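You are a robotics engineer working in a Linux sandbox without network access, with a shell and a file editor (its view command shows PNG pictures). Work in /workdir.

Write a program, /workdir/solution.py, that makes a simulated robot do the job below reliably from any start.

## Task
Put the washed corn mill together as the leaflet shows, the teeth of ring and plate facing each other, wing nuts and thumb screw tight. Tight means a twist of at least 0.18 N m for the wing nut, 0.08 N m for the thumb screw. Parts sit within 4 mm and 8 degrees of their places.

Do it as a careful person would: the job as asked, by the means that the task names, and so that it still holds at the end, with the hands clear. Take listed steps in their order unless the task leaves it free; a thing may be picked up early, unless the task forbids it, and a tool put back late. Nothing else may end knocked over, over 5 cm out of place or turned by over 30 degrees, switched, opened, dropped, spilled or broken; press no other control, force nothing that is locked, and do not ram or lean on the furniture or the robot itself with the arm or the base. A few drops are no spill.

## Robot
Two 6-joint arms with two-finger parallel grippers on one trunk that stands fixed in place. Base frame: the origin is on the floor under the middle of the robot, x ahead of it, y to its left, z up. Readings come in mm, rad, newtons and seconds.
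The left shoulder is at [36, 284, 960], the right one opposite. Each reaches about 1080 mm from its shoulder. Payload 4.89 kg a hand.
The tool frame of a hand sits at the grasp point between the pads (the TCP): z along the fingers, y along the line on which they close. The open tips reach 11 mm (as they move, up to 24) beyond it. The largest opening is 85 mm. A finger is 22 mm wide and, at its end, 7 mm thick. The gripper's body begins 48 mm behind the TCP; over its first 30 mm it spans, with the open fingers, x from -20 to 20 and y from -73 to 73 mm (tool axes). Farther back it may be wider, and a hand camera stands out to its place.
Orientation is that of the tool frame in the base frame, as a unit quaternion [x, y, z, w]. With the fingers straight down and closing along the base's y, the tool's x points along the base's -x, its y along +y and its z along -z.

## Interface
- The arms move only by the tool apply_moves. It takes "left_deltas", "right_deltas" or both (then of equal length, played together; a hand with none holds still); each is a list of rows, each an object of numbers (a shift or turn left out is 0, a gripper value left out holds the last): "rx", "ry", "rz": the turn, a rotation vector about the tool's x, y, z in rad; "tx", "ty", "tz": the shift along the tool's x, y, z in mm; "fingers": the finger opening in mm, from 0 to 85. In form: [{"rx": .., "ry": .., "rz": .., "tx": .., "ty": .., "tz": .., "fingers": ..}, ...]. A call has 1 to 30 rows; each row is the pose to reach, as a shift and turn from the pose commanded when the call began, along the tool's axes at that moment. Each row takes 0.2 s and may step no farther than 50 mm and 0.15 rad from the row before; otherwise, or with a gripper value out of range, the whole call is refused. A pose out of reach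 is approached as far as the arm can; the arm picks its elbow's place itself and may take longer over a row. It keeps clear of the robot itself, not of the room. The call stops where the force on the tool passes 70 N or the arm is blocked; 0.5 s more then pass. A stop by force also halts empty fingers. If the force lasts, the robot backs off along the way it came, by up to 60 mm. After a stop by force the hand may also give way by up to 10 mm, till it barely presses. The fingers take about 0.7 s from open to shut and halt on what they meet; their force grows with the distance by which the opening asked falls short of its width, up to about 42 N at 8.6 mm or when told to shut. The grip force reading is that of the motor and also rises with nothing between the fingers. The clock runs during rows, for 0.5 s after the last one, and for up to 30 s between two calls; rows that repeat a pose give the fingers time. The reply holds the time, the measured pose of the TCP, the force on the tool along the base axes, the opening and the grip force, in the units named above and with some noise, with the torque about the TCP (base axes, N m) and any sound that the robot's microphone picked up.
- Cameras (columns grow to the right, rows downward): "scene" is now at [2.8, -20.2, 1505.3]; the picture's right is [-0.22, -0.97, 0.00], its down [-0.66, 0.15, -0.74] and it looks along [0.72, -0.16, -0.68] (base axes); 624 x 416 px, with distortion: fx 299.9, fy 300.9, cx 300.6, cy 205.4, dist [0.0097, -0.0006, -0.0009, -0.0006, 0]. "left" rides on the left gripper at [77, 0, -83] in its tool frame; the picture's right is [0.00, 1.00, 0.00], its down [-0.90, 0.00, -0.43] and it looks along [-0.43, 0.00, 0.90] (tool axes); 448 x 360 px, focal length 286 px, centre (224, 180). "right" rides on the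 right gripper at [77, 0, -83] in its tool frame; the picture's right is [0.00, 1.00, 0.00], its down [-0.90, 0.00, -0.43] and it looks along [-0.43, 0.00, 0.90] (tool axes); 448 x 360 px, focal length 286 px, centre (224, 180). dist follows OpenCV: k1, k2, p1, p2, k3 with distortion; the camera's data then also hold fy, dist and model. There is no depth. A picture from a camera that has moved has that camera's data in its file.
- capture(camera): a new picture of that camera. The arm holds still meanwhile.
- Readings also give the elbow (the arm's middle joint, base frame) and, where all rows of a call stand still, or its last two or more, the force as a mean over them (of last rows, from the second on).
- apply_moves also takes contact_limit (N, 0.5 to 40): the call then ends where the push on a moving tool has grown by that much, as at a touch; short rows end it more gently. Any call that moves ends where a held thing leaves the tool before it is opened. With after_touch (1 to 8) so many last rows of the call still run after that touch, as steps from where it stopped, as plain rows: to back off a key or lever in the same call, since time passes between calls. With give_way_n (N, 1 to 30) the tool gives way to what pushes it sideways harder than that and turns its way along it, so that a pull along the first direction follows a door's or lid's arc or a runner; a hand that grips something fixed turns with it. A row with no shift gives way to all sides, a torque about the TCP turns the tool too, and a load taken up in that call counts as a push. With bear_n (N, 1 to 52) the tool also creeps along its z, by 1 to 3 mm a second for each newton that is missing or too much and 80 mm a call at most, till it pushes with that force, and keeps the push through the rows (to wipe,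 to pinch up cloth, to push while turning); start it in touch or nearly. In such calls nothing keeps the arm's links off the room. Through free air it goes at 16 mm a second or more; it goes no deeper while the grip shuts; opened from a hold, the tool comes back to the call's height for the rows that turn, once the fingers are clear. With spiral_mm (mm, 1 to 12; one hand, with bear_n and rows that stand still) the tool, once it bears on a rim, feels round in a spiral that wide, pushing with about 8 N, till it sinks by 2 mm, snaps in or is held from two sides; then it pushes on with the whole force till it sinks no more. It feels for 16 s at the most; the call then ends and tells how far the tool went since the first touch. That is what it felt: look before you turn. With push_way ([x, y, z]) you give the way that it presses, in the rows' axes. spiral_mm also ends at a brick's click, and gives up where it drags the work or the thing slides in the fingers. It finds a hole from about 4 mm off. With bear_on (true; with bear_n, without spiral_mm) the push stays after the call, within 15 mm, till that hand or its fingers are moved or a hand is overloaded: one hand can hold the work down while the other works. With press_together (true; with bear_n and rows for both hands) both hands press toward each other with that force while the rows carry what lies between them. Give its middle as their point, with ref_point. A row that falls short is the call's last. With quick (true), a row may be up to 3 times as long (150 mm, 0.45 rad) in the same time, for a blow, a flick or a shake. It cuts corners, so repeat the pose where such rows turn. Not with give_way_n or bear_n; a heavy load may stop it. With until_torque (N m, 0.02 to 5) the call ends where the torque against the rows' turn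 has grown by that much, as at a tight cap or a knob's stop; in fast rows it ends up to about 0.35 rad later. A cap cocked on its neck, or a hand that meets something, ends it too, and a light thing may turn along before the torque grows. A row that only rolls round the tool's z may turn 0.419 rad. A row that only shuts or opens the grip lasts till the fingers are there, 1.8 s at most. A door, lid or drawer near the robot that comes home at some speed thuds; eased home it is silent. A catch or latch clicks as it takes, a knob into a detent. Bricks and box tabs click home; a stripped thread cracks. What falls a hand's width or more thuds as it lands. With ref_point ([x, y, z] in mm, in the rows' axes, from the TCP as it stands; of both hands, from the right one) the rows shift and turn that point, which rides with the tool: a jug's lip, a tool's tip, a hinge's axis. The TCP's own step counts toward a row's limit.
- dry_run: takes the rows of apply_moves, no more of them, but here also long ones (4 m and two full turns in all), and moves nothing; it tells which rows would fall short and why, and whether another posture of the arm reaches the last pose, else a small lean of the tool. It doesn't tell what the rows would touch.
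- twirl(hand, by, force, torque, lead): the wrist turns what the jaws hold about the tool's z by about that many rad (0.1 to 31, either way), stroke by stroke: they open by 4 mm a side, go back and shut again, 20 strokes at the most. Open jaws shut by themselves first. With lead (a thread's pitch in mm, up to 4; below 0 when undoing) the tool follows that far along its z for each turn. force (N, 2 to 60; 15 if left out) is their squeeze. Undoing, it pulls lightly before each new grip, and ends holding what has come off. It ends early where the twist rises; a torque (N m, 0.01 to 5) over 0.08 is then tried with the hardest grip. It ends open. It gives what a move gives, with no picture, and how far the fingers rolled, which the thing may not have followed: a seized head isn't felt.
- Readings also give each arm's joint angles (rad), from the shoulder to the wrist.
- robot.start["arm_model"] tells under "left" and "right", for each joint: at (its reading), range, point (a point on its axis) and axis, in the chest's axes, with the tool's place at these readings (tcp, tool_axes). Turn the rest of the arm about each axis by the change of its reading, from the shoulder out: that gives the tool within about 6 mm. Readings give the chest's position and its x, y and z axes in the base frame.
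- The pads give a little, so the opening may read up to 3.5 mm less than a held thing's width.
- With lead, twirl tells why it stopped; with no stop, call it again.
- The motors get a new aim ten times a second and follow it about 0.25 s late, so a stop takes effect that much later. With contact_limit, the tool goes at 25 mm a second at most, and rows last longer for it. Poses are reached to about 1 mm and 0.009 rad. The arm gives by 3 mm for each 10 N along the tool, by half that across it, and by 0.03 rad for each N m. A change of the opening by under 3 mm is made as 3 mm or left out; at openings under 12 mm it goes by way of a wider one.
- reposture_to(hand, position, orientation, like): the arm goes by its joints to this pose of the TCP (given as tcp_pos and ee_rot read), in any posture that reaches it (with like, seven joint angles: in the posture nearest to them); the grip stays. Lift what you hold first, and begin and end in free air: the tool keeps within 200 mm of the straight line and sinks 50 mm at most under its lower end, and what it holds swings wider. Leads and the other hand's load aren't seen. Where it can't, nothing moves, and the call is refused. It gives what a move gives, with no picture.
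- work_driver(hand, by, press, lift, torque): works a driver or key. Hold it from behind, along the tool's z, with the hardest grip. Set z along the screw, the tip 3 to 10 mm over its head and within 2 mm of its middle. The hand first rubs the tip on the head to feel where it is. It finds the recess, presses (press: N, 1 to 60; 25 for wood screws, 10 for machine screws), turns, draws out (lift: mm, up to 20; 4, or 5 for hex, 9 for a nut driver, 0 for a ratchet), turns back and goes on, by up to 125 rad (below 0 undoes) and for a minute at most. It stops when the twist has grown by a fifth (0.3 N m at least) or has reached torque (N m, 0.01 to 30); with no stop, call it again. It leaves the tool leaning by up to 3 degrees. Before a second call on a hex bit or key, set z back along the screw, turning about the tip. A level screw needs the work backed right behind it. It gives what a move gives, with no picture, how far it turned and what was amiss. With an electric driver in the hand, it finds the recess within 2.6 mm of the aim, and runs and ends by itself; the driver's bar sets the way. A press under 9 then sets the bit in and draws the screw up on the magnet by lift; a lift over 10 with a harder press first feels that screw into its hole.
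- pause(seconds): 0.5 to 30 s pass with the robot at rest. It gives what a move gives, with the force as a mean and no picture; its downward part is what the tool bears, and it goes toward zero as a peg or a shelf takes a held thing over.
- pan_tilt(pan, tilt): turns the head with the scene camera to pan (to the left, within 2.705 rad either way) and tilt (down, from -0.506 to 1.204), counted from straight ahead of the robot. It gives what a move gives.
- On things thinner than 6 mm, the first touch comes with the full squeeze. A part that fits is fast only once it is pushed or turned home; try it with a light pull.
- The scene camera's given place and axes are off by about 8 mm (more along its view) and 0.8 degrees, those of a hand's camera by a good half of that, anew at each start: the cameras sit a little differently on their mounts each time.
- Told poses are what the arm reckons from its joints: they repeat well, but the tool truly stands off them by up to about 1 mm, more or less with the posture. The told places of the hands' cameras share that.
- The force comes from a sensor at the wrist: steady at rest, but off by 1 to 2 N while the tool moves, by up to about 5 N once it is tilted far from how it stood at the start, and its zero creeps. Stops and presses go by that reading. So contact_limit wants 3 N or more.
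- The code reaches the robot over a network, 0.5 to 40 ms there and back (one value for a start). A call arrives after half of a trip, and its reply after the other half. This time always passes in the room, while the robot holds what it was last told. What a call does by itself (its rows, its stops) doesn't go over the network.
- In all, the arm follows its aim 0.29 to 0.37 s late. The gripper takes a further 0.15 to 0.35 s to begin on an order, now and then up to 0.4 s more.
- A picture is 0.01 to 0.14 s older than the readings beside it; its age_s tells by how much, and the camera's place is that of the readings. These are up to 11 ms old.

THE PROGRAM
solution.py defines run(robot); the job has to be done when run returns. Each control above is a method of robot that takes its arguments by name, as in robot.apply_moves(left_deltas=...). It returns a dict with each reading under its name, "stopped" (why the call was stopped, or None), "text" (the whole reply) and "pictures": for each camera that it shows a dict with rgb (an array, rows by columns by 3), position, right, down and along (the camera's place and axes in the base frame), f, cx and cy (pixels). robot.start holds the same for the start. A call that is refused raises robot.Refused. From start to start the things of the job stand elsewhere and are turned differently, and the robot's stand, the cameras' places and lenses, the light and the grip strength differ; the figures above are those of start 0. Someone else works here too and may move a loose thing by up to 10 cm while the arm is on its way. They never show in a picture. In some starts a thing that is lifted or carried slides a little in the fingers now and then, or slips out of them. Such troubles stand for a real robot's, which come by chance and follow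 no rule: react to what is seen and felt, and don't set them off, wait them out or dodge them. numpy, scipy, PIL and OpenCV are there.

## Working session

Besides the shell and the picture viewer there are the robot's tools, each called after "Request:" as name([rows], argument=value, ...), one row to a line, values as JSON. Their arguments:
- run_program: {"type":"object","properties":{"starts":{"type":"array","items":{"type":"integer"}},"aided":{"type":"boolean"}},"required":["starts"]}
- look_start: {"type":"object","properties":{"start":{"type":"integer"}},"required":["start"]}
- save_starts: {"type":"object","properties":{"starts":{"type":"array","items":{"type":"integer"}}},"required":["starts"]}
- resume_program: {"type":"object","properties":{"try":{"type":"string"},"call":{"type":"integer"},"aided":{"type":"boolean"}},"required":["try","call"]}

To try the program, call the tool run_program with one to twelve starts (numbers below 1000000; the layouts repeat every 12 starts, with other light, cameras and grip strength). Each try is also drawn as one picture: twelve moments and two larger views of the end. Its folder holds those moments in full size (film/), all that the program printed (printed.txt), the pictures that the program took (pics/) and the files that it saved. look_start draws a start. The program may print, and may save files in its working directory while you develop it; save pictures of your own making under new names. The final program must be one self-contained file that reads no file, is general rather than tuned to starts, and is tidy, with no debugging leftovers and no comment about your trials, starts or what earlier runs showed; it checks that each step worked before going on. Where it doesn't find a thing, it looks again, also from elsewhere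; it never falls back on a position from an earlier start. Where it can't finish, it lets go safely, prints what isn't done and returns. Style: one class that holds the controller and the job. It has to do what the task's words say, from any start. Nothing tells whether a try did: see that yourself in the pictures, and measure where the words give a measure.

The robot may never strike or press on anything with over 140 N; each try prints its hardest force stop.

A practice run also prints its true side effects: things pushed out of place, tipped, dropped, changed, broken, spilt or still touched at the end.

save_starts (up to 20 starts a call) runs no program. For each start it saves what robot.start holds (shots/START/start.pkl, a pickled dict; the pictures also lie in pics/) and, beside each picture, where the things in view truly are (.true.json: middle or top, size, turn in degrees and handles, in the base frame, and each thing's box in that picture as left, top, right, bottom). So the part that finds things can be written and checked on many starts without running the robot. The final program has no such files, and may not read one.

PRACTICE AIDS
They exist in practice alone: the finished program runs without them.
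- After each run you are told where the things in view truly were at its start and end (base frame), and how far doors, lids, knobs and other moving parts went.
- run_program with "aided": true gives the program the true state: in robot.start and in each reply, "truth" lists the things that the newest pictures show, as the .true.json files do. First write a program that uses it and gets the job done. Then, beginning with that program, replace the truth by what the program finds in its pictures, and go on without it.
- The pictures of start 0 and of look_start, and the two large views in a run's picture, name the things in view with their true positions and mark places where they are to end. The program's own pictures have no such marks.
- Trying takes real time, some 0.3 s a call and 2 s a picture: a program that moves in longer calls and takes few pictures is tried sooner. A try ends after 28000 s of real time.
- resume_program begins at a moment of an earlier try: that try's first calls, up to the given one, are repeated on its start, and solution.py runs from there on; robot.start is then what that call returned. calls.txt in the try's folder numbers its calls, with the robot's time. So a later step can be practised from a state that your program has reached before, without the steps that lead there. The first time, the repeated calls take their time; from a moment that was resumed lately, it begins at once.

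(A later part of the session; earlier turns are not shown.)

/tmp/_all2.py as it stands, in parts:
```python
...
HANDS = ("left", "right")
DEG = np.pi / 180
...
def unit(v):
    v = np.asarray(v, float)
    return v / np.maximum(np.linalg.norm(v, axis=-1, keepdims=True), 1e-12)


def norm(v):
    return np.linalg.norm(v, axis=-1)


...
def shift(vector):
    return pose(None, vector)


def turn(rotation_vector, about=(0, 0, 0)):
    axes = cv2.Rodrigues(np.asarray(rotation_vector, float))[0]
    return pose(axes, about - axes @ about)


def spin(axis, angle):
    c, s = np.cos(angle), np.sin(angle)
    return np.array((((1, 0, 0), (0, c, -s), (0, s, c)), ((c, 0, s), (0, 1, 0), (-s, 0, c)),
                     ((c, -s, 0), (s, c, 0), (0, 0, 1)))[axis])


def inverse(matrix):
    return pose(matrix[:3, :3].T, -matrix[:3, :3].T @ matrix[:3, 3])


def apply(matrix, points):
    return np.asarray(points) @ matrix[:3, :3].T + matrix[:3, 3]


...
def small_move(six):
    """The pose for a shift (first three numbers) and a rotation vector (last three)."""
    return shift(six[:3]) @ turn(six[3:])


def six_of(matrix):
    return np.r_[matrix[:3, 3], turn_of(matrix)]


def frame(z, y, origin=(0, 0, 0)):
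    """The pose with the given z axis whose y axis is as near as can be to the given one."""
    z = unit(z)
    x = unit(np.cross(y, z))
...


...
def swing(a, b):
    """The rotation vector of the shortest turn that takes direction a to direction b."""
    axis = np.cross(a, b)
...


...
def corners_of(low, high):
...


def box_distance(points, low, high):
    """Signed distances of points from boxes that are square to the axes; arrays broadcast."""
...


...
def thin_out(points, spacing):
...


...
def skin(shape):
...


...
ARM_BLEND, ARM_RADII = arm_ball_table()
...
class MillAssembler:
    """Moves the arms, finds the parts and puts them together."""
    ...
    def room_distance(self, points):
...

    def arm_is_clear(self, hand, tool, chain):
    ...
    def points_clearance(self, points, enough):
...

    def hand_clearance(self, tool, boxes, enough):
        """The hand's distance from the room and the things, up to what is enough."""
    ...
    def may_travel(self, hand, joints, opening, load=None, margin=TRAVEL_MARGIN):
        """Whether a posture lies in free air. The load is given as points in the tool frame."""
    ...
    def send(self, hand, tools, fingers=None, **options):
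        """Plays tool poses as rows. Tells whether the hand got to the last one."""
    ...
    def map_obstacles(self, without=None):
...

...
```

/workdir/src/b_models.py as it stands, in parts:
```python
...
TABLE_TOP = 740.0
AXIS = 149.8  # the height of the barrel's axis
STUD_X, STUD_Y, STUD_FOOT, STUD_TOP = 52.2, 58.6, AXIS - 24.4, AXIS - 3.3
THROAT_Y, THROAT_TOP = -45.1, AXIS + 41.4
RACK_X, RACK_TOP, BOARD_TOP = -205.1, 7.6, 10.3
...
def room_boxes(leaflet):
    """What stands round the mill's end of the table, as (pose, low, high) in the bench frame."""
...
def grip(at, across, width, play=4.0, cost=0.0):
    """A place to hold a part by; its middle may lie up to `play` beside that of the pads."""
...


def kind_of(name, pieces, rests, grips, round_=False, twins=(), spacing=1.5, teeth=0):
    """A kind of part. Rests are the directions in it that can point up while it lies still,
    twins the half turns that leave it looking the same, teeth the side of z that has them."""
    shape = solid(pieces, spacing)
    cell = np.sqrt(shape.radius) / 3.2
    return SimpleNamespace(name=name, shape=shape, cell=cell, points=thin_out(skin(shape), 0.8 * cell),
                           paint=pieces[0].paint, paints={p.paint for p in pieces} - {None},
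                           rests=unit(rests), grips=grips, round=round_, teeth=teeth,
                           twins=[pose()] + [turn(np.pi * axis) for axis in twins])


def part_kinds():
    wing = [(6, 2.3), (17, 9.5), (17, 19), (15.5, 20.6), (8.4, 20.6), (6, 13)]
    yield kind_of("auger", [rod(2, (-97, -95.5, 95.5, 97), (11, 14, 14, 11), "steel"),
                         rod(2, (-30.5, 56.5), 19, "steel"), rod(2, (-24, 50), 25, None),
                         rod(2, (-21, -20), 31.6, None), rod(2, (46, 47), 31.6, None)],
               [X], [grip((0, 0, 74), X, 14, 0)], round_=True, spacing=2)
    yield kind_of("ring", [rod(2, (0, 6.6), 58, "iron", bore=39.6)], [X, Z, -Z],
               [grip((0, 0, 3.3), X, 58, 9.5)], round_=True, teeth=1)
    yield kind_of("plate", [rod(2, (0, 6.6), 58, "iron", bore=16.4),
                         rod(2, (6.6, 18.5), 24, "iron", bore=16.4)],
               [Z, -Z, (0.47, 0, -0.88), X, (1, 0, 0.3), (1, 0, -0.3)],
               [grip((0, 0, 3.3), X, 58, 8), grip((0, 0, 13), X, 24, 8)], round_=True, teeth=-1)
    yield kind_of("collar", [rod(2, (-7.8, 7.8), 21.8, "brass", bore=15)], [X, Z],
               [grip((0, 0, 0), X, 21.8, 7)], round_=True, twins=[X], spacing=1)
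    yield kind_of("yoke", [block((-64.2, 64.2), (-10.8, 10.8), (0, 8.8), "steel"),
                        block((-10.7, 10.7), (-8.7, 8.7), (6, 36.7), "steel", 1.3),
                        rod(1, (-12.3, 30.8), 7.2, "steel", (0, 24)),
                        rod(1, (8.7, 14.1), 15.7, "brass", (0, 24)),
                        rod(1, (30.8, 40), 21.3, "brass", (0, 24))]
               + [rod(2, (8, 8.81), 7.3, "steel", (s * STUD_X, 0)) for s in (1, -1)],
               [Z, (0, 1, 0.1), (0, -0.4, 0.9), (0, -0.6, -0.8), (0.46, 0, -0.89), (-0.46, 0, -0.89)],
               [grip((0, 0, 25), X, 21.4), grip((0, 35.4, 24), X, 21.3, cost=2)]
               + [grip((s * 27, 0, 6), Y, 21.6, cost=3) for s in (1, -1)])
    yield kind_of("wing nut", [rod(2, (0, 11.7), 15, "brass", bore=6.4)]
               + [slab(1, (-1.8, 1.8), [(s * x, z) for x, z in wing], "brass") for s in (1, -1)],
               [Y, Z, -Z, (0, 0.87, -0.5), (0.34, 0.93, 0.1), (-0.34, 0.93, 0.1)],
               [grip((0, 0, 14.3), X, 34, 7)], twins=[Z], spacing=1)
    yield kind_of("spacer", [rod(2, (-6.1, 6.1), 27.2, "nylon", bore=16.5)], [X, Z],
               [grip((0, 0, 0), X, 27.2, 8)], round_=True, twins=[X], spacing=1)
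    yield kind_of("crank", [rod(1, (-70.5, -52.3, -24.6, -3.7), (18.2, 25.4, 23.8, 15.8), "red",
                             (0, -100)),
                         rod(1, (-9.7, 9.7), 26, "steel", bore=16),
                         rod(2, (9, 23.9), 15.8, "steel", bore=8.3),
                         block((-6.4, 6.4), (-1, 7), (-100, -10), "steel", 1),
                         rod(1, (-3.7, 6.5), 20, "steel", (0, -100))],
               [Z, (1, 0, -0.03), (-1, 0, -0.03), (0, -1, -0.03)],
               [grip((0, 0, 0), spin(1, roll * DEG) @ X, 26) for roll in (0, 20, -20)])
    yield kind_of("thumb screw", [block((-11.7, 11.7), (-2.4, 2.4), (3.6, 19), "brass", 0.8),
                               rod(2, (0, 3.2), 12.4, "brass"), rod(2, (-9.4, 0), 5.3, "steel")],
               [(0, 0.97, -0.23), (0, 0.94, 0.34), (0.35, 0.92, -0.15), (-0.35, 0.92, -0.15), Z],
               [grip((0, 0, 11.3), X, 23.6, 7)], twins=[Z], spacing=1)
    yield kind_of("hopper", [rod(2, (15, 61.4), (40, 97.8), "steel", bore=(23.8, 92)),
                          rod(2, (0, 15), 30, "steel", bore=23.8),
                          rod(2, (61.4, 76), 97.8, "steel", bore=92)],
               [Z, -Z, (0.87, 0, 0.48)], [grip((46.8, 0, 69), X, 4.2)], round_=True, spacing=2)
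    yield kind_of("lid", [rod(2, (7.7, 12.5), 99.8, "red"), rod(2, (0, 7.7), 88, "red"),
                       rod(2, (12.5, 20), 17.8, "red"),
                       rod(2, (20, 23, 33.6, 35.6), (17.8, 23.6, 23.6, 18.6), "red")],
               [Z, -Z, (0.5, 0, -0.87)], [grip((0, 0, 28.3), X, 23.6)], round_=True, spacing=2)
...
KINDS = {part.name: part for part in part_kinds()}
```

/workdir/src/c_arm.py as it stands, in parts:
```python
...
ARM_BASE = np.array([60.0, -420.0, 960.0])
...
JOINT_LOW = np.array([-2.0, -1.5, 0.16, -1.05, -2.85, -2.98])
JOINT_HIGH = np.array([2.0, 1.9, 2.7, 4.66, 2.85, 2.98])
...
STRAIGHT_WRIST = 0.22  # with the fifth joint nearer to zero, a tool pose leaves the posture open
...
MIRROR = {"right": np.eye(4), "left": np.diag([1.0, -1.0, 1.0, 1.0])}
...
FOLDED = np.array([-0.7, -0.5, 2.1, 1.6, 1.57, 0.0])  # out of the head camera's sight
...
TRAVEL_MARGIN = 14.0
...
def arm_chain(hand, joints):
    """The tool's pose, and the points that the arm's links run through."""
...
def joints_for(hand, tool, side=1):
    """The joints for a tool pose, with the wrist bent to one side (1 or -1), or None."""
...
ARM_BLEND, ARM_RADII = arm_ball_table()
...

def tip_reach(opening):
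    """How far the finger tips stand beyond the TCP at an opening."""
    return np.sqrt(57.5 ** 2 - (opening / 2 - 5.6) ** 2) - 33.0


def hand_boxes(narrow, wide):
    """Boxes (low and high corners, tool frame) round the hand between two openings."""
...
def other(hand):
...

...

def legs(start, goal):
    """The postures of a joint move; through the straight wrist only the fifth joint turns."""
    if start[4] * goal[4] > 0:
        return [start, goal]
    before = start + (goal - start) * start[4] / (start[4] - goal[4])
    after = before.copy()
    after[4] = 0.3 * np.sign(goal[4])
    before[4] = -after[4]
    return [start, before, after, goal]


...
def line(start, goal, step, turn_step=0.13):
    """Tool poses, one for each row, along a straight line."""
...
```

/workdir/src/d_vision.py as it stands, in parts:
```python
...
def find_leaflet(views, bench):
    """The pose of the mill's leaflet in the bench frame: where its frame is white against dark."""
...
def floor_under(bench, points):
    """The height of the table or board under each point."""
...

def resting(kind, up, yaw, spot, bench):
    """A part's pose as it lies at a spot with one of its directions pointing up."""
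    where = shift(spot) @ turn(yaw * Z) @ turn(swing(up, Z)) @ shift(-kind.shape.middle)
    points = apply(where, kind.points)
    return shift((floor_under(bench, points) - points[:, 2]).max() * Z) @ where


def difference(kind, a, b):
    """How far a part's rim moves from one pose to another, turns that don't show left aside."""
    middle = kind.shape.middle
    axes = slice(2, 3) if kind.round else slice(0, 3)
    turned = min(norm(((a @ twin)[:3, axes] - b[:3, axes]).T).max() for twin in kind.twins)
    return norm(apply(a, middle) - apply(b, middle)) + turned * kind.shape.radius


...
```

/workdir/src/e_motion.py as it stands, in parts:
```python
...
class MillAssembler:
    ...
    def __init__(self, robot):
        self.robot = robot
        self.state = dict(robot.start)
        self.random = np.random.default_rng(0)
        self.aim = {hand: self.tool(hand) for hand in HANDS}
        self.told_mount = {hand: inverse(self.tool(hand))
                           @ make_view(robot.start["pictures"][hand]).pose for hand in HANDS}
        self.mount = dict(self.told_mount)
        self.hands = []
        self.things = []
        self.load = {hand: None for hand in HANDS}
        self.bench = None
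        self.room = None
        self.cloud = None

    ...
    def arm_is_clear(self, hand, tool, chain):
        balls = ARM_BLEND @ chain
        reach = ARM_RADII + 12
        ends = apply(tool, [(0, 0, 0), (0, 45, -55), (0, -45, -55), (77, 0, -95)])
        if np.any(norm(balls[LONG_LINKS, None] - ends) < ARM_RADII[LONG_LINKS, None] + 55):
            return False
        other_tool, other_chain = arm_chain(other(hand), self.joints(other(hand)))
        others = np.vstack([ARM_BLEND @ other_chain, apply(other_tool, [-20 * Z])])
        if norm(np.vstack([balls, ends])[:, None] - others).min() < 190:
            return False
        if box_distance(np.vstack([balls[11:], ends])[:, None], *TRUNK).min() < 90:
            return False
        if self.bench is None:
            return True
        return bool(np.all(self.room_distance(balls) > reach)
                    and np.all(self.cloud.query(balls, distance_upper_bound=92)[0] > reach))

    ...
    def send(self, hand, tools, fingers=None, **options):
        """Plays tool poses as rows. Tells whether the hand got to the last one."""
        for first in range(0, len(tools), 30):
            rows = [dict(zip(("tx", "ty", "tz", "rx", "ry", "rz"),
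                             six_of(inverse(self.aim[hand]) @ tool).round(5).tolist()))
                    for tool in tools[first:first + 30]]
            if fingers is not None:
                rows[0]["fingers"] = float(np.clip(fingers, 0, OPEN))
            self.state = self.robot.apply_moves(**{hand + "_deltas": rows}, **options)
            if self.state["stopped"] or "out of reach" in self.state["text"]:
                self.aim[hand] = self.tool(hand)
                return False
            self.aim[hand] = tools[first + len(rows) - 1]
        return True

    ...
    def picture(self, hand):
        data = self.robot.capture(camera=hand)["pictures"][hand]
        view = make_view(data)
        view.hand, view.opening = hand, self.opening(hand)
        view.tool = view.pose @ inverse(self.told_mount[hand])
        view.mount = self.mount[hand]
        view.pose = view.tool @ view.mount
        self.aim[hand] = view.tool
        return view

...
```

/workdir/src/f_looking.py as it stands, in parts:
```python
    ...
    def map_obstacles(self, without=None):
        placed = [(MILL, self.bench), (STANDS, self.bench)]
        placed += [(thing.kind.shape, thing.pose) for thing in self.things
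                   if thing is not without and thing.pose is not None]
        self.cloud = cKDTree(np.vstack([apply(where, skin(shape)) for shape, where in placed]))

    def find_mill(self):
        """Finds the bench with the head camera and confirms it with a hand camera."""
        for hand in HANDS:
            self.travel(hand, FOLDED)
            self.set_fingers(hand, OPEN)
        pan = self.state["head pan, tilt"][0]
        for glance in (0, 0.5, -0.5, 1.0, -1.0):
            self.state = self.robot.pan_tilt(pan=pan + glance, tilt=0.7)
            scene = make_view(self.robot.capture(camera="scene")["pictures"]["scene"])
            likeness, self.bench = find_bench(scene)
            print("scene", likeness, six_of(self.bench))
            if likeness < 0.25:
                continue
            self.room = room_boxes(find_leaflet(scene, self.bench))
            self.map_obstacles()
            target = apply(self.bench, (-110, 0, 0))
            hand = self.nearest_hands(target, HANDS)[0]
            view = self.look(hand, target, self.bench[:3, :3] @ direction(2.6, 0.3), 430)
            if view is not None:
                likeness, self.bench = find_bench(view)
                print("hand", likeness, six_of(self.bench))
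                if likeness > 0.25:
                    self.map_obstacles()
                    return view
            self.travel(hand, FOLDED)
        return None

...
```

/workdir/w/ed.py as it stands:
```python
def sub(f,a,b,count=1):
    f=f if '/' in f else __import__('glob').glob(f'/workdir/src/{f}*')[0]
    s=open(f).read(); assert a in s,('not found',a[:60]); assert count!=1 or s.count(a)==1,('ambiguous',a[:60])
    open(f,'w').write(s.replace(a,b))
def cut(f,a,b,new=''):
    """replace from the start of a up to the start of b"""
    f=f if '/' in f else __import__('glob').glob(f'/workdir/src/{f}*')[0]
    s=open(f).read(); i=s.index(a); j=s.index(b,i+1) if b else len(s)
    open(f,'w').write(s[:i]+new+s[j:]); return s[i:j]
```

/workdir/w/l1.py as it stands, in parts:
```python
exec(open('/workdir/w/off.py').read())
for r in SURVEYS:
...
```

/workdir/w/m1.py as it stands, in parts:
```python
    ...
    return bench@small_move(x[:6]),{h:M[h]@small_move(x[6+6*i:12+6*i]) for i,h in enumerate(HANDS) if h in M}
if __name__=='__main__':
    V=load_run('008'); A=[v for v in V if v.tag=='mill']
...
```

Request:
run_program(starts=[0], aided=true)

```text
start 0: the program ran to its end; ended at 35 s after 34 calls; force stops 0; side effects: none; picture: runs/012_start0/film.png
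truly, at the start (base frame, mm): feed auger middle [774.0, 169.0, 756.0], turned 88.0 degrees; grinding ring middle [673.0, -9.0, 777.0], turned -90.0 degrees; grinding plate middle [889.0, 70.0, 754.0], turned 106.0 degrees; brass collar middle [649.0, -161.0, 759.0], turned -79.0 degrees; yoke middle [863.0, 186.0, 758.0], turned 142.0 degrees; nylon spacer middle [1014.0, -107.0, 753.0], turned 3.0 degrees; crank middle [925.0, -359.0, 830.0], turned -90.0 degrees; hopper middle [777.0, -514.0, 778.0], turned -175.0 degrees; wooden hopper lid middle [864.0, -239.0, 757.0], turned 17.0 degrees; small enamel cup middle [769.0, -7.0, 757.0], turned -33.0 degrees; wing nut middle [716.0, -281.0, 747.0], turned -5.0 degrees; wing nut middle [872.0, -399.0, 747.0], turned 33.0 degrees; thumb screw middle [937.0, -430.0, 746.0], turned 126.0 degrees; new brass impeller middle [700.0, 430.0, 752.0], turned -90.0 degrees
truly, at the end (base frame, mm): feed auger middle [774.0, 169.0, 756.0], turned 88.0 degrees; grinding ring middle [673.0, -9.0, 777.0], turned -90.0 degrees; grinding plate middle [889.0, 70.0, 754.0], turned 106.0 degrees; brass collar middle [649.0, -161.0, 759.0], turned -79.0 degrees; yoke middle [863.0, 186.0, 758.0], turned 142.0 degrees; nylon spacer middle [1014.0, -107.0, 753.0], turned 3.0 degrees; crank middle [925.0, -359.0, 830.0], turned -90.0 degrees; hopper middle [777.0, -514.0, 778.0], turned -175.0 degrees; wooden hopper lid middle [864.0, -239.0, 757.0], turned 17.0 degrees; small enamel cup middle [769.0, -7.0, 757.0], turned -33.0 degrees; wing nut middle [716.0, -281.0, 747.0], turned -5.0 degrees; wing nut middle [872.0, -399.0, 747.0], turned 33.0 degrees; thumb screw middle [937.0, -430.0, 746.0], turned 126.0 degrees
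25 0.   0.   0.  ]
3 [6.  9.  7.5] [ 0.75  0.3   0.15  6.   10.    8.  ]
4 [ 8. 12. 10.] [ 0.75  0.3   0.25  6.   10.    8.  ]
5 [10.  15.  12.5] [ 0.75  0.3   0.15  6.   10.    8.  ]
6 [12. 18. 15.] [ 0.75  0.5   0.15 12.   20.   18.  ]
7 [14.  21.  17.5] [ 0.85  0.4   0.15 10.   18.   16.  ]
0 [ 0.5   0.4   0.46  1.37 -2.53  0.9 ] [ 0.46  0.25  0.62  1.37 -2.53  0.9 ] [ 574.7  226.  1084.1]
1 [ 1.03 -0.07 -0.24 -4.65  2.6   0.65] [ 0.88  0.44 -0.37 -2.76  0.43 -1.28] [ 609.7  216.5 1084.2]
2 [ 1.6   0.16  0.39 -1.77  2.15  2.33] [1.39 0.34 0.37 0.22 2.21 2.33] [ 617.1  186.4 1100.4]
3 [ 0.28  0.17  0.79  1.14  2.32 -0.19] [ 0.61  0.34  0.47  0.94  0.35 -0.25] [ 619.7  182.9 1090.7]
4 [ 0.39  0.48  0.81 -5.54  1.37  0.47] [ 0.97 -0.03  0.59 -3.59 -0.67  0.43] [ 696.5  117.2 1094.1]
5 [ 0.74 -0.08  0.67  2.07 -7.74  4.28] [ 1.1   0.68  0.81 -1.18 -0.08  0.46] [ 503.2  148.7 1097.8]
6 [ 0.8  -0.07  0.22  2.36 -1.19 -0.08] [ 0.93  0.05 -0.03  2.5  -3.17 -0.06] [ 608.7  126.7 1087.6]
7 [ 0.6   0.27  0.92 -0.74 -7.13  3.31] [ 0.63  0.06  0.52 -2.84 -5.23  3.28] [ 591.3  154.9 1092.6]
clock: 35.4
left_tcp_pos: [591.3, 154.9, 1092.6]
left_ee_rot: [-0.049, 0.999, -0.008, -0.001]
left_contact_force: [0.0, -0.2, -0.4]
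left_mean force: [0.15, -0.29, -0.27]
left_ft_torque: [0.05, 0.01, -0.02]
left_gripper_width: 85.3
left_gripper_force: 0.0
left_joint angles: [0.229, 0.208, 0.0, 1.47, 1.679, 1.553, 0.325]
left_elbow: [143.0, 393.0, 1376.0]
right_tcp_pos: [568.4, -295.1, 1188.9]
right_ee_rot: [0.001, 1.0, 0.0, 0.0]
right_contact_force: [-0.5, 0.1, 0.0]
right_mean force: [-0.3, -0.07, 0.04]
right_ft_torque: [0.0, -0.07, -0.01]
right_gripper_width: 85.3
right_gripper_force: 0.1
right_joint angles: [-0.017, 0.04, 0.0, 1.412, 1.45, 1.571, -0.016]
right_elbow: [77.0, -412.9, 1385.2]
left joints allow a turn about the tool's z of: [3.316, -2.618]
chest position: [-0.1, 0.2, 960.0]
chest axes: [[1.0, 0.0, 0.0], [0.0, 1.0, 0.0], [0.0, 0.0, 1.0]]
head pan, tilt: [-0.223, 0.744]
dict_keys(['stopped', 'text', 'clock', 'left_tcp_pos', 'left_ee_rot', 'left_contact_force', 'left_mean force', 'left_ft_torque', 'left_gripper_width', 'left_gripper_force', 'left_joint angles', 'left_elbow', 'right_tcp_pos', 'right_ee_rot', 'right_contact_force', 'right_mean force', 'right_ft_torque', 'right_gripper_width', 'right_gripper_force', 'right_joint angles', 'right_elbow', "left joints allow a turn about the tool's z of", 'chest position', 'chest axes', 'head pan, tilt', 'truth', 'pictures'])
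```

```bash
cd /workdir && head -14 runs/012_start0/printed.txt
```

```text
0 [0. 0. 0.] [0. 0. 0.]
1 [0.25 0.3  0.35] [0. 0. 0.]
2 [0.5 0.6 0.7] [-0.1  1.2  1. ]
3 [0.75 0.9  1.05] [-0.1  1.2  1. ]
4 [1.  1.2 1.4] [-0.1  1.2  1. ]
5 [1.25 1.5  1.75] [0.2 2.2 0.9]
6 [1.5 1.8 2.1] [1.1 2.1 2.1]
7 [1.75 2.1  2.45] [1.1 2.1 2. ]
8 [2.  2.4 2.8] [1.3 3.  1.9]
9 [2.25 2.7  3.15] [1.4 2.9 3. ]
0 [0. 0. 0.] [0.85 0.2  0.25 0.   0.   0.  ]
1 [2.  3.  2.5] [0.85 0.2  0.25 0.   0.   0.  ]
2 [4. 6. 5.] [0.85 0.2  0.25 0.   0.   0.  ]
3 [6.  9.  7.5] [ 0.75  0.3   0.15  6.   10.    8.  ]
```

```bash
cd /workdir
python - <<'E'
import sys; sys.path.insert(0,'w')
from ed import *
s=open('src/b_models.py').read()
s+='''SEARCH_ORDER = ("cup", "lid", "crank", "hopper", "ring", "yoke", "auger", "plate", "spacer",
                "wing nut", "thumb screw", "collar")
RING_IN_RACK = frame(Y, Z, (RACK_X - 1, 18.4, 36.6))
STANDS_HOLD = {"crank": shift((44.6, -299.4, 134.8)) @ turn(0.02 * X), "ring": RING_IN_RACK}


def leaflet_steps():
    """The parts in the leaflet's order. Each has its seat and the way out of it, in the frame of
    the bench or of the part that it sits on, and the length over which it is guided there."""
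    def part(name, seat, out, guided, clear=0.0, on=None, tight=0.0):
        return SimpleNamespace(kind=KINDS[name], seat=seat, out=out, guided=guided, on=on,
                               clear=max(clear, guided) + 10, tight=tight, pose=None, fitted=False)

    def on_axis(y):
        return frame(Y, Z, (0, y, AXIS))

    crank = part("crank", shift((0, -127, AXIS)), -Y, 33.2)
    hopper = part("hopper", shift((0, THROAT_Y, THROAT_TOP - 15)), Z, 15)
    return [part("auger", on_axis(-53.5), Y, 85, clear=158),
            part("ring", on_axis(0), Y, 7.1, clear=43.5),
            part("plate", on_axis(7.5), Y, 36),
            part("collar", on_axis(33.8), Y, 17.5),
            part("yoke", shift((0, STUD_Y, STUD_FOOT)), Z, 21.1),
            *[part("wing nut", shift((s * STUD_X, STUD_Y, STUD_FOOT + 8.8)), Z, 12.3, tight=0.18)
              for s in (1, -1)],
            part("spacer", on_axis(-111.2), -Y, 45.4),
            crank,
            part("thumb screw", shift(23.9 * Z), Z, 9.4, on=crank, tight=0.08),
            hopper,
            part("lid", shift(68.3 * Z), Z, 7.7, on=hopper),
            part("cup", shift((0, 21, BOARD_TOP)), Z, 4)]
'''
open('src/b_models.py','w').write(s)
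sub('b_',"[grip((0, 0, 14.3), X, 34, 7)], twins","[grip((0, 0, 14.3), spin(2, roll * DEG) @ X, 34, 8) for roll in (0, 15, -15)],\n               twins")
sub('b_',"[grip((0, 0, 11.3), X, 23.6, 7)]","[grip((0, 0, 11.3), X, 23.6, 9)]")
sub('b_',"[grip((0, 0, 74), X, 14, 0)]","[grip((0, 0, 76), X, 14, 0)]")

open('src/c_arm.py','a').write('''

# ---------------------------------------------------------------------------------------- grasps

ROOM_TO_OPEN = 10.0  # the fingers come and go this much wider than the part
POSTURES = tuple(itertools.product(HANDS, (1, -1)))


def gap_to(boxes, points):
    """The least distance between the hand's boxes and points in the tool frame."""
    return box_distance(points[:, None], *boxes).min()


def grasps_of(kind):
    """The ways to hold a part: its pose in the tool frame, with what goes with that."""
    grasps = []
    for place in kind.grips:
        square = frame(np.cross(place.across, Y if abs(place.across[1]) < 0.9 else X),
                       place.across, place.at)
        for flip, roll, aside, depth in itertools.product(
                (0,) if kind.round and not place.at[0] else (0, np.pi), np.arange(0, 360, 10) * DEG,
                np.unique(place.play * np.array([-1, -0.6, 0, 0.6, 1])), (2.5, 4.5, 7, 11)):
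            tool = (square @ turn(roll * Y) @ turn(flip * Z)
                    @ shift((aside, 0, depth - tip_reach(place.width))))
            grasps.append(SimpleNamespace(held=inverse(tool), tool=tool, grip=place, sound=None,
                                          cost=place.cost + (aside / 8) ** 2 + 10 / depth))
    return grasps


def is_sound(kind, grasp):
    """Whether only the pads touch the part in a grasp."""
    if grasp.sound is None:
        width = grasp.grip.width
        gaps = box_distance(apply(grasp.held, kind.coarse)[:, None],
                            *hand_boxes(width, width + ROOM_TO_OPEN)).min(axis=0)
        grasp.sound = bool(gaps[[0, 5]].min() > -0.7 and np.delete(gaps, [0, 5]).min() > 1.5)
    return grasp.sound


def alike(kind, where, any_turn=False):
    """The poses that are as good as a given one."""
    if kind.round and abs(where[2, 2]) < 0.999:
        where = frame(where[:3, 2], Z, where[:3, 3])
    angles = np.arange(24) * 15 * DEG if kind.round or any_turn else [0]
    twins = kind.twins[:1] if any_turn else kind.twins
    return [where @ twin @ turn(angle * Z) for twin in twins for angle in angles]


def site_for(kind, poses, out):
    """A place where a part is taken or put, in one of several poses, and the shift that frees it.

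    For each hand, grasp, wrist side and pose, `costs` holds a lower bound of the visit's cost.
    """
    if kind.grasps is None:
        kind.grasps = grasps_of(kind)
    tools = np.array(poses) @ np.array([grasp.tool for grasp in kind.grasps])[:, None]
    lean = np.arccos(np.clip(-tools[..., 2, 2], -1, 1))
    corners = {place.width: corners_of(*hand_boxes(place.width, place.width + ROOM_TO_OPEN))
               for place in kind.grips}
    lowest = np.array([(row[:, 2, :3] @ corners[grasp.grip.width].T).min(axis=1) + row[:, 2, 3]
                       for grasp, row in zip(kind.grasps, tools)])
    cost = np.where((lowest > TABLE_TOP - 1) & (lean < 100 * DEG), 1.5 * lean ** 2, np.inf)
    costs = np.tile(np.stack([cost, cost + 0.7], axis=1), (2, 1, 1, 1))
    return SimpleNamespace(kind=kind, tools=tools, out=out, costs=costs, checks={}, visits={},
                           clearances={})
''')
sub('b_',"                           paint=pieces[0].paint,","                           coarse=thin_out(skin(shape), 1.6 * cell), grasps=None,\n                           paint=pieces[0].paint,")
sub('c_',"POSTURES = tuple(itertools.product(HANDS, (1, -1)))\n","")
sub('c_','def legs(start','''def strain(joints):
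    """A cost for postures near the joints' ends, the stretched elbow or the straight wrist."""
    margins = np.r_[joints - JOINT_LOW, JOINT_HIGH - joints, abs(joints[4]) - STRAIGHT_WRIST]
    return 5 * np.maximum(0.3 - margins, 0).sum()


def legs(start''')

sub('e_','''        other_tool, other_chain = arm_chain(other(hand), self.joints(other(hand)))
        others = np.vstack([ARM_BLEND @ other_chain, apply(other_tool, [-20 * Z])])
        if norm(np.vstack([balls, ends])[:, None] - others).min() < 190:''','''        others = (FOLDED_ARMS[other(hand)] if self.bench is not None
                  else arm_points(other(hand), self.joints(other(hand))))
        if norm(np.vstack([balls, ends])[:, None] - others).min() < 190:''')
sub('c_','def tip_reach','''def arm_points(hand, joints):
    tool, chain = arm_chain(hand, joints)
    return np.vstack([ARM_BLEND @ chain, apply(tool, [-20 * Z])])


FOLDED_ARMS = {hand: arm_points(hand, FOLDED) for hand in HANDS}


def tip_reach''')
sub('e_','''            self.aim[hand] = tools[first + len(rows) - 1]
''','''            goal = tools[first + len(rows) - 1]
            self.aim[hand] = goal @ small_move(0.3 * six_of(inverse(goal) @ self.tool(hand)))
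''')
sub('e_',"        self.aim[hand] = view.tool\n","")
sub('e_',"self.things = []","self.parts = leaflet_steps()")
sub('f_','''        placed += [(thing.kind.shape, thing.pose) for thing in self.things
                   if thing is not without and thing.pose is not None]''','''        placed += [(part.kind.shape, part.pose) for part in self.parts
                   if part is not without and part.pose is not None]''')
sub('f_',"find_leaflet(scene,","find_leaflet([scene],")
open('src/g_planning.py','w').write('''
    # ------------------------------------------------------------------------------- planning

    def seat_of(self, part):
        """A part's seat and the direction out of it."""
        base = self.bench if part.on is None else part.on.pose
        return base @ part.seat, base[:3, :3] @ part.out

    def seat_site(self, part):
        seat, out = self.seat_of(part)
        return site_for(part.kind, alike(part.kind, seat, part.tight > 0), part.clear * out)

    def lying_site(self, part):
        out = 18 * Z
        if part.kind.name == "crank" and difference(part.kind, part.pose,
                                                    self.bench @ STANDS_HOLD["crank"]) < 30:
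            out = -38 * self.bench[:3, 1]
        return site_for(part.kind, alike(part.kind, part.pose), out)

    def posture_at(self, hand, side, tool):
        joints = joints_for(hand, tool, side)
        clear = joints is not None and self.arm_is_clear(hand, *arm_chain(hand, joints))
        return joints if clear else None

    def way_out(self, hand, side, tool, opening, least, load=None, left=None, onward=Z):
        """Tool poses that lead from a pose into free air, with a load or away from a part that is
        left there (both as points in the tool frame). The hand keeps the least distance."""
        boxes = hand_boxes(opening, opening)

        def posture(offset):
            there = shift(offset) @ tool
            joints = self.posture_at(hand, side, there)
            if joints is None or self.hand_clearance(there, boxes, least) < least:
                return None
            if load is not None and self.points_clearance(apply(there, load), 4) < 4:
                return None
            if left is not None and gap_to(boxes, left - offset @ tool[:3, :3]) < 1.5:
                return None
            return joints

        homeward = unit((apply(MIRROR[hand], ARM_BASE) - tool[:3, 3]) * (1, 1, 0))
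        back = -tool[:3, 2]
        level = unit(back * (1, 1, 0) + 0.01 * homeward)
        for first in (0 * Z, 30 * back, 25 * onward, 80 * back, 60 * unit(homeward + Z),
                      60 * level + 8 * Z, 130 * level + 16 * Z):
            count = int(norm(first) / 8)
            if any(posture(first * (n + 1) / count) is None for n in range(count)):
                continue
            for rise in np.r_[0:40:8, 40:260:16]:
                joints = posture(first + rise * Z)
                if joints is None:
                    break
                if self.may_travel(hand, joints, opening, load, TRAVEL_MARGIN + 5) and (
                        left is None
                        or gap_to(boxes, left - (first + rise * Z) @ tool[:3, :3]) > TRAVEL_MARGIN + 5):
                    return [shift(first) @ tool, shift(first + rise * Z) @ tool]
        return None

    def check_visit(self, site, index):
        """Checks a visit in stages of rising expense, and yields what each adds to its cost."""
        hand, grasp, side = HANDS[index[0]], site.kind.grasps[index[1]], (1, -1)[index[2]]
        tool, width = site.tools[index[1::2]], grasp.grip.width
        joints = joints_for(hand, tool, side)
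        yield np.inf if joints is None else strain(joints)
        if index[1::2] not in site.clearances:
            site.clearances[index[1::2]] = self.hand_clearance(
                tool, hand_boxes(width, width + ROOM_TO_OPEN), 6.0)
        clearance = site.clearances[index[1::2]]
        yield np.inf if clearance < 0.5 else 6 / (clearance + 1) - 6 / 7
        least, boxes = min(clearance, 3.0) - 0.3, hand_boxes(width, width)
        freed = shift(site.out) @ tool
        for there in [tool] + line(tool, freed, 10):
            if (self.posture_at(hand, side, there) is None
                    or self.hand_clearance(there, boxes, least) < least):
                yield np.inf
        points = apply(grasp.held, site.kind.coarse)
        loaded = self.way_out(hand, side, freed, width, least, load=points, onward=unit(site.out))
        empty = loaded and self.way_out(hand, side, tool, width + ROOM_TO_OPEN, least, left=points)
        if not empty:
            yield np.inf
        site.visits[index] = SimpleNamespace(hand=hand, side=side, grasp=grasp, tool=tool,
                                             loaded=[freed] + loaded, empty=empty, clearance=clearance)
        yield 0.0

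    def plan_carry(self, source, target, limit=np.inf):
        """The cheapest pair of visits, with one hand and one grasp, to two sites."""
        kind = source.kind
        own = np.array([[grasp.cost if hand in self.hands else np.inf for grasp in kind.grasps]
                        for hand in HANDS])
        total = own + source.costs.min(axis=(2, 3)) + target.costs.min(axis=(2, 3))
        while total.min() < limit:
            choice = np.unravel_index(total.argmin(), total.shape)
            if not is_sound(kind, kind.grasps[choice[1]]):
                total[choice] = np.inf
                continue
            best = [(site, choice + np.unravel_index(site.costs[choice].argmin(), site.costs.shape[2:]))
                    for site in (target, source)]
            waiting = [(site, index) for site, index in best if index not in site.visits]
            if not waiting:
                put, take = (site.visits[index] for site, index in best)
                return SimpleNamespace(take=take, put=put, cost=total[choice])
            site, index = min(waiting, key=lambda item: item[0].checks.get(item[1], (0,))[0])
            stage, check = site.checks.get(index) or (0, self.check_visit(site, index))
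            site.checks[index] = stage + 1, check
            site.costs[index] += next(check)
            total[choice] = own[choice] + source.costs[choice].min() + target.costs[choice].min()
        return None
''')
E
cat > w/p1.py <<'E'
exec(open('/workdir/w/off.py').read())
class Fake:
    start=pickle.load(open('/workdir/shots/0/start.pkl','rb'))
def world(k):
    d=pickle.load(open(f'/workdir/w/lay{k}.pkl','rb')); m=MillAssembler(Fake); m.bench=d['bench']; m.room=room_boxes(d['leaflet'])
    m.hands=['left'] if k==4 else list(HANDS); F=list(d['found'])
    for p in m.parts:
        i=[n for n,_ in F].index(p.kind.name); W=F.pop(i)[1]
        if k==8 and p.kind.name=='spacer': W=shift((-100,100,0))@W
        pts=apply(W,p.kind.points); dz=(floor_under(m.bench,pts)-pts[:,2]).max()
        if p.kind.name=='ring': W=m.bench@RING_IN_RACK
        p.pose=shift(dz*Z)@W if abs(dz)<3 else W
    return m
def tell(v):
    z=v.tool[:3,2]; return 'lean%d az%d s%d c%.1f'%(np.arccos(-z[2])/DEG,np.arctan2(-z[1],-z[0])/DEG,v.side,v.clearance)
def tellp(pl):
    if pl is None: return 'NONE'
    g=pl.take.grasp; a=apply(g.held,g.grip.at)
    return '%s %.1f w%d ox%.0f d%.1f | %s | %s'%(pl.take.hand[0],pl.cost,g.grip.width,a[0],tip_reach(g.grip.width)-a[2],tell(pl.take),tell(pl.put))
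if __name__=='__main__':
  names=sys.argv[2].split(',') if len(sys.argv)>2 else None
  for k in map(int,sys.argv[1].split(',')):
    m=world(k)
    for p in m.parts:
        if names is None or p.kind.name[:4] in names:
            t=time.time(); m.map_obstacles(p)
            pl=m.plan_carry(m.lying_site(p),m.seat_site(p))
            print(k,p.kind.name[:5],tellp(pl),'%.0fs'%(time.time()-t),flush=True)
        p.pose=m.seat_of(p)[0]; p.fitted=True
E
export OMP_NUM_THREADS=1; (timeout 500 python w/p1.py 0 > w/o1.txt 2>&1 & timeout 500 python w/p1.py 6 > w/o2.txt 2>&1; wait); cat w/o1.txt w/o2.txt
```

```text
0 auger l 2.5 w14 ox0 d7.0 | lean0 az-89 s1 c4.1 | lean15 az179 s1 c3.0 1s
0 ring l 3.7 w58 ox10 d11.0 | lean0 az89 s1 c6.0 | lean15 az179 s1 c1.8 1s
0 plate NONE 3s
0 colla l 3.2 w21 ox-7 d7.0 | lean1 az100 s1 c3.5 | lean15 az179 s1 c3.8 1s
0 yoke l 1.4 w21 ox-2 d11.0 | lean9 az-37 s1 c6.0 | lean10 az89 s1 c6.0 0s
0 wing  NONE 2s
0 wing  NONE 1s
0 space NONE 3s
0 crank r 2.4 w26 ox-4 d11.0 | lean19 az-177 s1 c5.4 | lean20 az179 s1 c2.7 1s
0 thumb NONE 0s
0 hoppe r 0.9 w4 ox-0 d11.0 | lean0 az-119 s1 c6.0 | lean0 az113 s1 c6.0 0s
0 lid r 1.1 w23 ox-2 d11.0 | lean10 az-130 s1 c5.9 | lean9 az-135 s1 c6.0 0s
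0 cup l 9.5 w60 ox-4 d7.0 | lean78 az135 s-1 c5.7 | lean80 az179 s-1 c3.2 7s
6 auger NONE 1s
6 ring l 3.7 w58 ox10 d11.0 | lean0 az90 s1 c6.0 | lean15 az-179 s1 c1.8 1s
6 plate l 4.4 w24 ox-8 d7.0 | lean49 az134 s1 c6.0 | lean40 az90 s1 c5.0 0s
6 colla l 3.1 w21 ox7 d7.0 | lean0 az22 s1 c3.9 | lean15 az-179 s1 c3.8 1s
6 yoke l 1.3 w21 ox-2 d11.0 | lean10 az-96 s1 c6.0 | lean10 az90 s1 c6.0 0s
6 wing  NONE 1s
6 wing  r 6.6 w34 ox-5 d4.5 | lean8 az-42 s1 c2.1 | lean79 az-179 s1 c6.0 1s
6 space r 4.5 w27 ox8 d7.0 | lean9 az-106 s1 c2.2 | lean9 az-89 s1 c2.3 2s
6 crank r 2.4 w26 ox4 d11.0 | lean20 az-176 s1 c5.5 | lean19 az-179 s1 c2.7 1s
6 thumb r 10.6 w23 ox-9 d2.5 | lean51 az-150 s1 c0.7 | lean49 az-104 s1 c5.3 1s
6 hoppe r 0.9 w4 ox-0 d11.0 | lean0 az-61 s1 c6.0 | lean0 az83 s1 c6.0 0s
6 lid NONE 6s
6 cup r 10.1 w60 ox-4 d7.0 | lean80 az-106 s-1 c6.0 | lean79 az-179 s-1 c3.2 10s
```

```bash
cd /workdir && cat > w/p2.py <<'E'
__name__='x'; exec(open('/workdir/w/p1.py').read())
def diag(m,site):
    from collections import defaultdict
    R=defaultdict(lambda:[0,0,0,0,-9])
    for g,grasp in enumerate(site.kind.grasps):
        if not is_sound(site.kind,grasp): continue
        key=(round(grasp.grip.width),int(round(np.arccos(np.clip(-grasp.tool[2,2],-1,1))/DEG)))
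        for h,s,p in zip(*np.nonzero(np.isfinite(site.costs[:,g]))):
            if HANDS[h] not in m.hands or R[key][3]>0: continue
            c=m.check_visit(site,(h,g,s,p)); R[key][0]+=1
            for st in range(3):
                x=next(c)
                if st==1: R[key][4]=max(R[key][4],site.clearances[(g,p)])
                if not np.isfinite(x): break
                R[key][st+1]+=1
    print('  '.join('%d/%d:%s'%(*k,'ok' if v[3] else 'path' if v[2] else 'c%.1f'%v[4] if v[1] else 'ik') for k,v in sorted(R.items())))
for a in sys.argv[1:]:
    k,i=map(int,a.split(':')); m=world(k)
    for p in m.parts[:i]: p.pose=m.seat_of(p)[0]
    p=m.parts[i]; m.map_obstacles(p); print(a,p.kind.name); diag(m,m.lying_site(p)); diag(m,m.seat_site(p))
E
export OMP_NUM_THREADS=1; (timeout 500 python w/p2.py 0:2 0:5 0:6 > w/o1.txt 2>&1 & timeout 500 python w/p2.py 0:7 0:9 6:0 6:5 > w/o2.txt 2>&1; wait); cat w/o1.txt w/o2.txt
```

```text
0:2 plate
58/70:ik  58/80:c-0.6  58/90:c-0.0  58/100:c-0.2  58/110:c-0.3  58/120:c-0.2  58/130:c-0.0  58/140:c-0.0  58/150:ok  58/160:ok  58/170:ok  58/180:ok
24/0:ik  24/10:path  24/20:ok  24/30:ok  24/40:ok  24/50:ok  24/60:ok  24/70:ok  24/80:ok  24/90:ok  58/0:ik  58/10:path  58/20:ok  58/30:c0.2  58/40:ok  58/50:c0.4  58/60:ok  58/70:ok  58/80:ok  58/90:ok  58/100:ok  58/110:c0.2  58/120:c0.2  58/130:c-0.1  58/140:c-0.7  58/150:c-1.1  58/160:c-1.6  58/170:ik  58/180:ik
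0:5 wing nut
34/20:ik  34/30:ik  34/40:ik  34/50:c-0.4  34/60:c-0.1  34/70:c-0.7  34/80:c-0.0  34/90:ok  34/100:ok  34/110:ok  34/120:ok  34/130:ok  34/140:ok  34/150:ok  34/160:c-0.1
34/0:ik  34/10:path  34/20:ok  34/30:ok  34/40:ok  34/50:ok  34/60:ok  34/70:c-0.1  34/80:c-0.1  34/90:c-0.0  34/100:c-0.0
0:6 wing nut
34/20:c-2.5  34/30:c-2.6  34/40:c-2.6  34/50:c-2.6  34/60:c-2.4  34/70:c-2.1  34/80:c-1.6  34/90:c-1.4  34/100:c-1.8  34/110:c-2.2  34/120:c-2.4  34/130:c-2.6  34/140:c-2.7  34/150:c-2.6  34/160:c-2.4
34/0:ok  34/10:ok  34/20:ok  34/30:ok  34/40:ok  34/50:ok  34/60:ok  34/70:ok  34/80:ok  34/90:ok  34/100:c-0.0
0:7 spacer
27/0:ik  27/10:ik  27/20:c-3.1  27/30:c-0.4  27/40:c-0.2  27/50:c-0.2  27/60:c0.2  27/70:path  27/80:path  27/90:ik  27/100:path  27/110:path  27/120:c0.2  27/130:c-0.2  27/140:c-0.2  27/150:c-0.4  27/160:c-3.1  27/170:ik  27/180:ik
27/0:ik  27/10:c-0.0  27/20:ok  27/30:ok  27/40:ok  27/50:ok  27/60:ok  27/70:ok  27/80:ok  27/90:ok  27/100:ok  27/110:ok  27/120:ok  27/130:ok  27/140:ok  27/150:ok  27/160:ok  27/170:c-0.0  27/180:ik
0:9 thumb screw
24/30:ik  24/40:ik  24/50:ik  24/60:ik  24/70:ik  24/80:ik  24/90:ik  24/100:c0.1  24/110:c-0.2  24/120:c-0.4  24/130:c-0.5  24/140:c-0.5  24/150:c-0.5  24/160:c-0.3  24/170:c-0.1
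24/0:ok  24/10:ok  24/20:ok  24/30:ok  24/40:ok  24/50:ok  24/60:ok  24/70:ok  24/80:ok  24/90:ok  24/100:ok
6:0 auger
14/100:c-1.0
14/0:ik  14/10:path  14/20:ok  14/30:ok  14/40:ok  14/50:ok  14/60:ok  14/70:ok  14/80:ok  14/90:ok  14/100:c0.3  14/110:c-1.8  14/120:c-4.2  14/130:c-6.1
6:5 wing nut
34/20:ik  34/30:ik  34/40:ik  34/50:ik  34/60:ik  34/70:ik  34/80:ik  34/90:path  34/100:c-0.2  34/110:c-0.3  34/120:c-0.1  34/130:c-0.3  34/140:c-0.7  34/150:c-0.7  34/160:c-0.4
34/0:ik  34/10:path  34/20:ok  34/30:ok  34/40:ok  34/50:ok  34/60:ok  34/70:c-0.1  34/80:c-0.1  34/90:c-0.0  34/100:c-0.0
```

```bash
cd /workdir && python - <<'E'
import sys; sys.path.insert(0,'w')
from ed import *
sub('b_',"""[grip((0, 0, 14.3), spin(2, roll * DEG) @ X, 34, 8) for roll in (0, 15, -15)],
               twins""","""[grip((0, 0, 14.3), X, 34, 8), grip((0, 0, 10.3), Z, 20.6, 0, cost=4)],
               twins""")
sub('b_',"[grip((0, 0, 11.3), X, 23.6, 9)]","[grip((0, 0, 10), X, 23.6, 9)]\n               + [grip((0, 0, 4.8), unit((0, s * 0.23, 1)), 28.4, 0, cost=4) for s in (1, -1)]")
sub('b_',"[grip((0, 0, 0), X, 27.2, 8)]","[grip((0, 0, 0), X, 27.2, 8), grip((0, 0, 0), Z, 12.2, cost=2)]")
sub('b_',"[grip((0, 0, 0), X, 21.8, 7)]","[grip((0, 0, 0), X, 21.8, 7), grip((0, 0, 0), Z, 15.6, cost=2)]")
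cut('g_','    def lying_site','    def posture_at','''    def lying_site(self, kind, where):
        out = 18 * Z - 2 * self.bench[:3, 0]
        if kind.name == "crank" and difference(kind, where, self.bench @ STANDS_HOLD["crank"]) < 30:
            out = -38 * self.bench[:3, 1]
        return site_for(kind, alike(kind, self.as_gripped(kind, where)), out)

    def as_gripped(self, kind, where):
        """A nut or screw that lies askew is taken as if it lay level, a little off the table."""
        if not lies_low(kind, where):
            return where
        where = turn(swing(where[:3, 0], where[:3, 0] * (1, 1, 0)), apply(where, 6 * Z)) @ where
        return shift(1.5 * Z) @ set_on_floor(kind, where, self.bench)

''')
sub('g_','''        for first in (0 * Z,''','''        up = Z + 0.2 * homeward * (joints_for(hand, tool, side)[2] < 0.7)
        for first in (0 * Z,''')
sub('g_','rise * Z','rise * up',0)
cut('d_','def resting','def difference','''def set_on_floor(kind, where, bench):
    points = apply(where, kind.points)
    return shift((floor_under(bench, points) - points[:, 2]).max() * Z) @ where


def resting(kind, up, yaw, spot, bench):
    """A part's pose as it lies at a spot with one of its directions pointing up."""
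    where = shift(spot) @ turn(yaw * Z) @ turn(swing(up, Z)) @ shift(-kind.shape.middle)
    return set_on_floor(kind, where, bench)


''')
sub('c_','def alike','''def lies_low(kind, where):
    """Whether a part lies so flat that the finger tips have to go right down to the table."""
    return kind.name in ("wing nut", "thumb screw") and abs(where[2, 1]) > 0.7


def alike''')
sub('w/p1.py',"m.lying_site(p)","m.lying_site(p.kind,p.pose)")
sub('w/p1.py',"if abs(dz)<3 else","if dz>-3 else")
sub('w/p2.py',"m.lying_site(p)","m.lying_site(p.kind,p.pose)")
E
cat > w/p3.py <<'E'
__name__='x'; exec(open('/workdir/w/p1.py').read())
k,i=map(int,sys.argv[1].split(':')); m=world(k)
for p in m.parts[:i]: p.pose=m.seat_of(p)[0]
p=m.parts[i]; m.map_obstacles(p); site=m.lying_site(p.kind,p.pose); n=0; seen=set()
for g,grasp in enumerate(site.kind.grasps):
    if not is_sound(site.kind,grasp): continue
    for h,s,q in zip(*np.nonzero(np.isfinite(site.costs[:,g]))):
        c=m.check_visit(site,(h,g,s,q)); T=site.tools[g,q]; key=(h,s,tuple((T[:3,:3]*2).round().ravel()))
        if key not in seen and np.isfinite(next(c)) and np.isfinite(next(c)):
            seen.add(key); j=joints_for(HANDS[h],T,(1,-1)[s]); tool,chain=arm_chain(HANDS[h],j); balls=ARM_BLEND@chain; z=T[:3,2]
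            rd=m.room_distance(balls)-ARM_RADII; cd=m.cloud.query(balls)[0]-ARM_RADII
            print(HANDS[h][0],s,grasp.grip.width,'lean%d az%d'%(np.arccos(-z[2])/DEG,np.arctan2(-z[1],-z[0])/DEG),'el%.2f room %.0f@%d cloud %.0f@%d'%(j[2],rd.min(),rd.argmin(),cd.min(),cd.argmin()),'c%.1f'%site.clearances[g,q],next(c)); n+=1
            if n>14: sys.exit()
E
export OMP_NUM_THREADS=1; python w/p3.py 0:7; python w/p3.py 6:5
```

```text
r 0 27.2 lean33 az-148 el0.63 room 92@28 cloud 10@27 c3.5 inf
r 0 34 lean0 az152 el0.26 room 113@28 cloud 3@28 c2.2 inf
```

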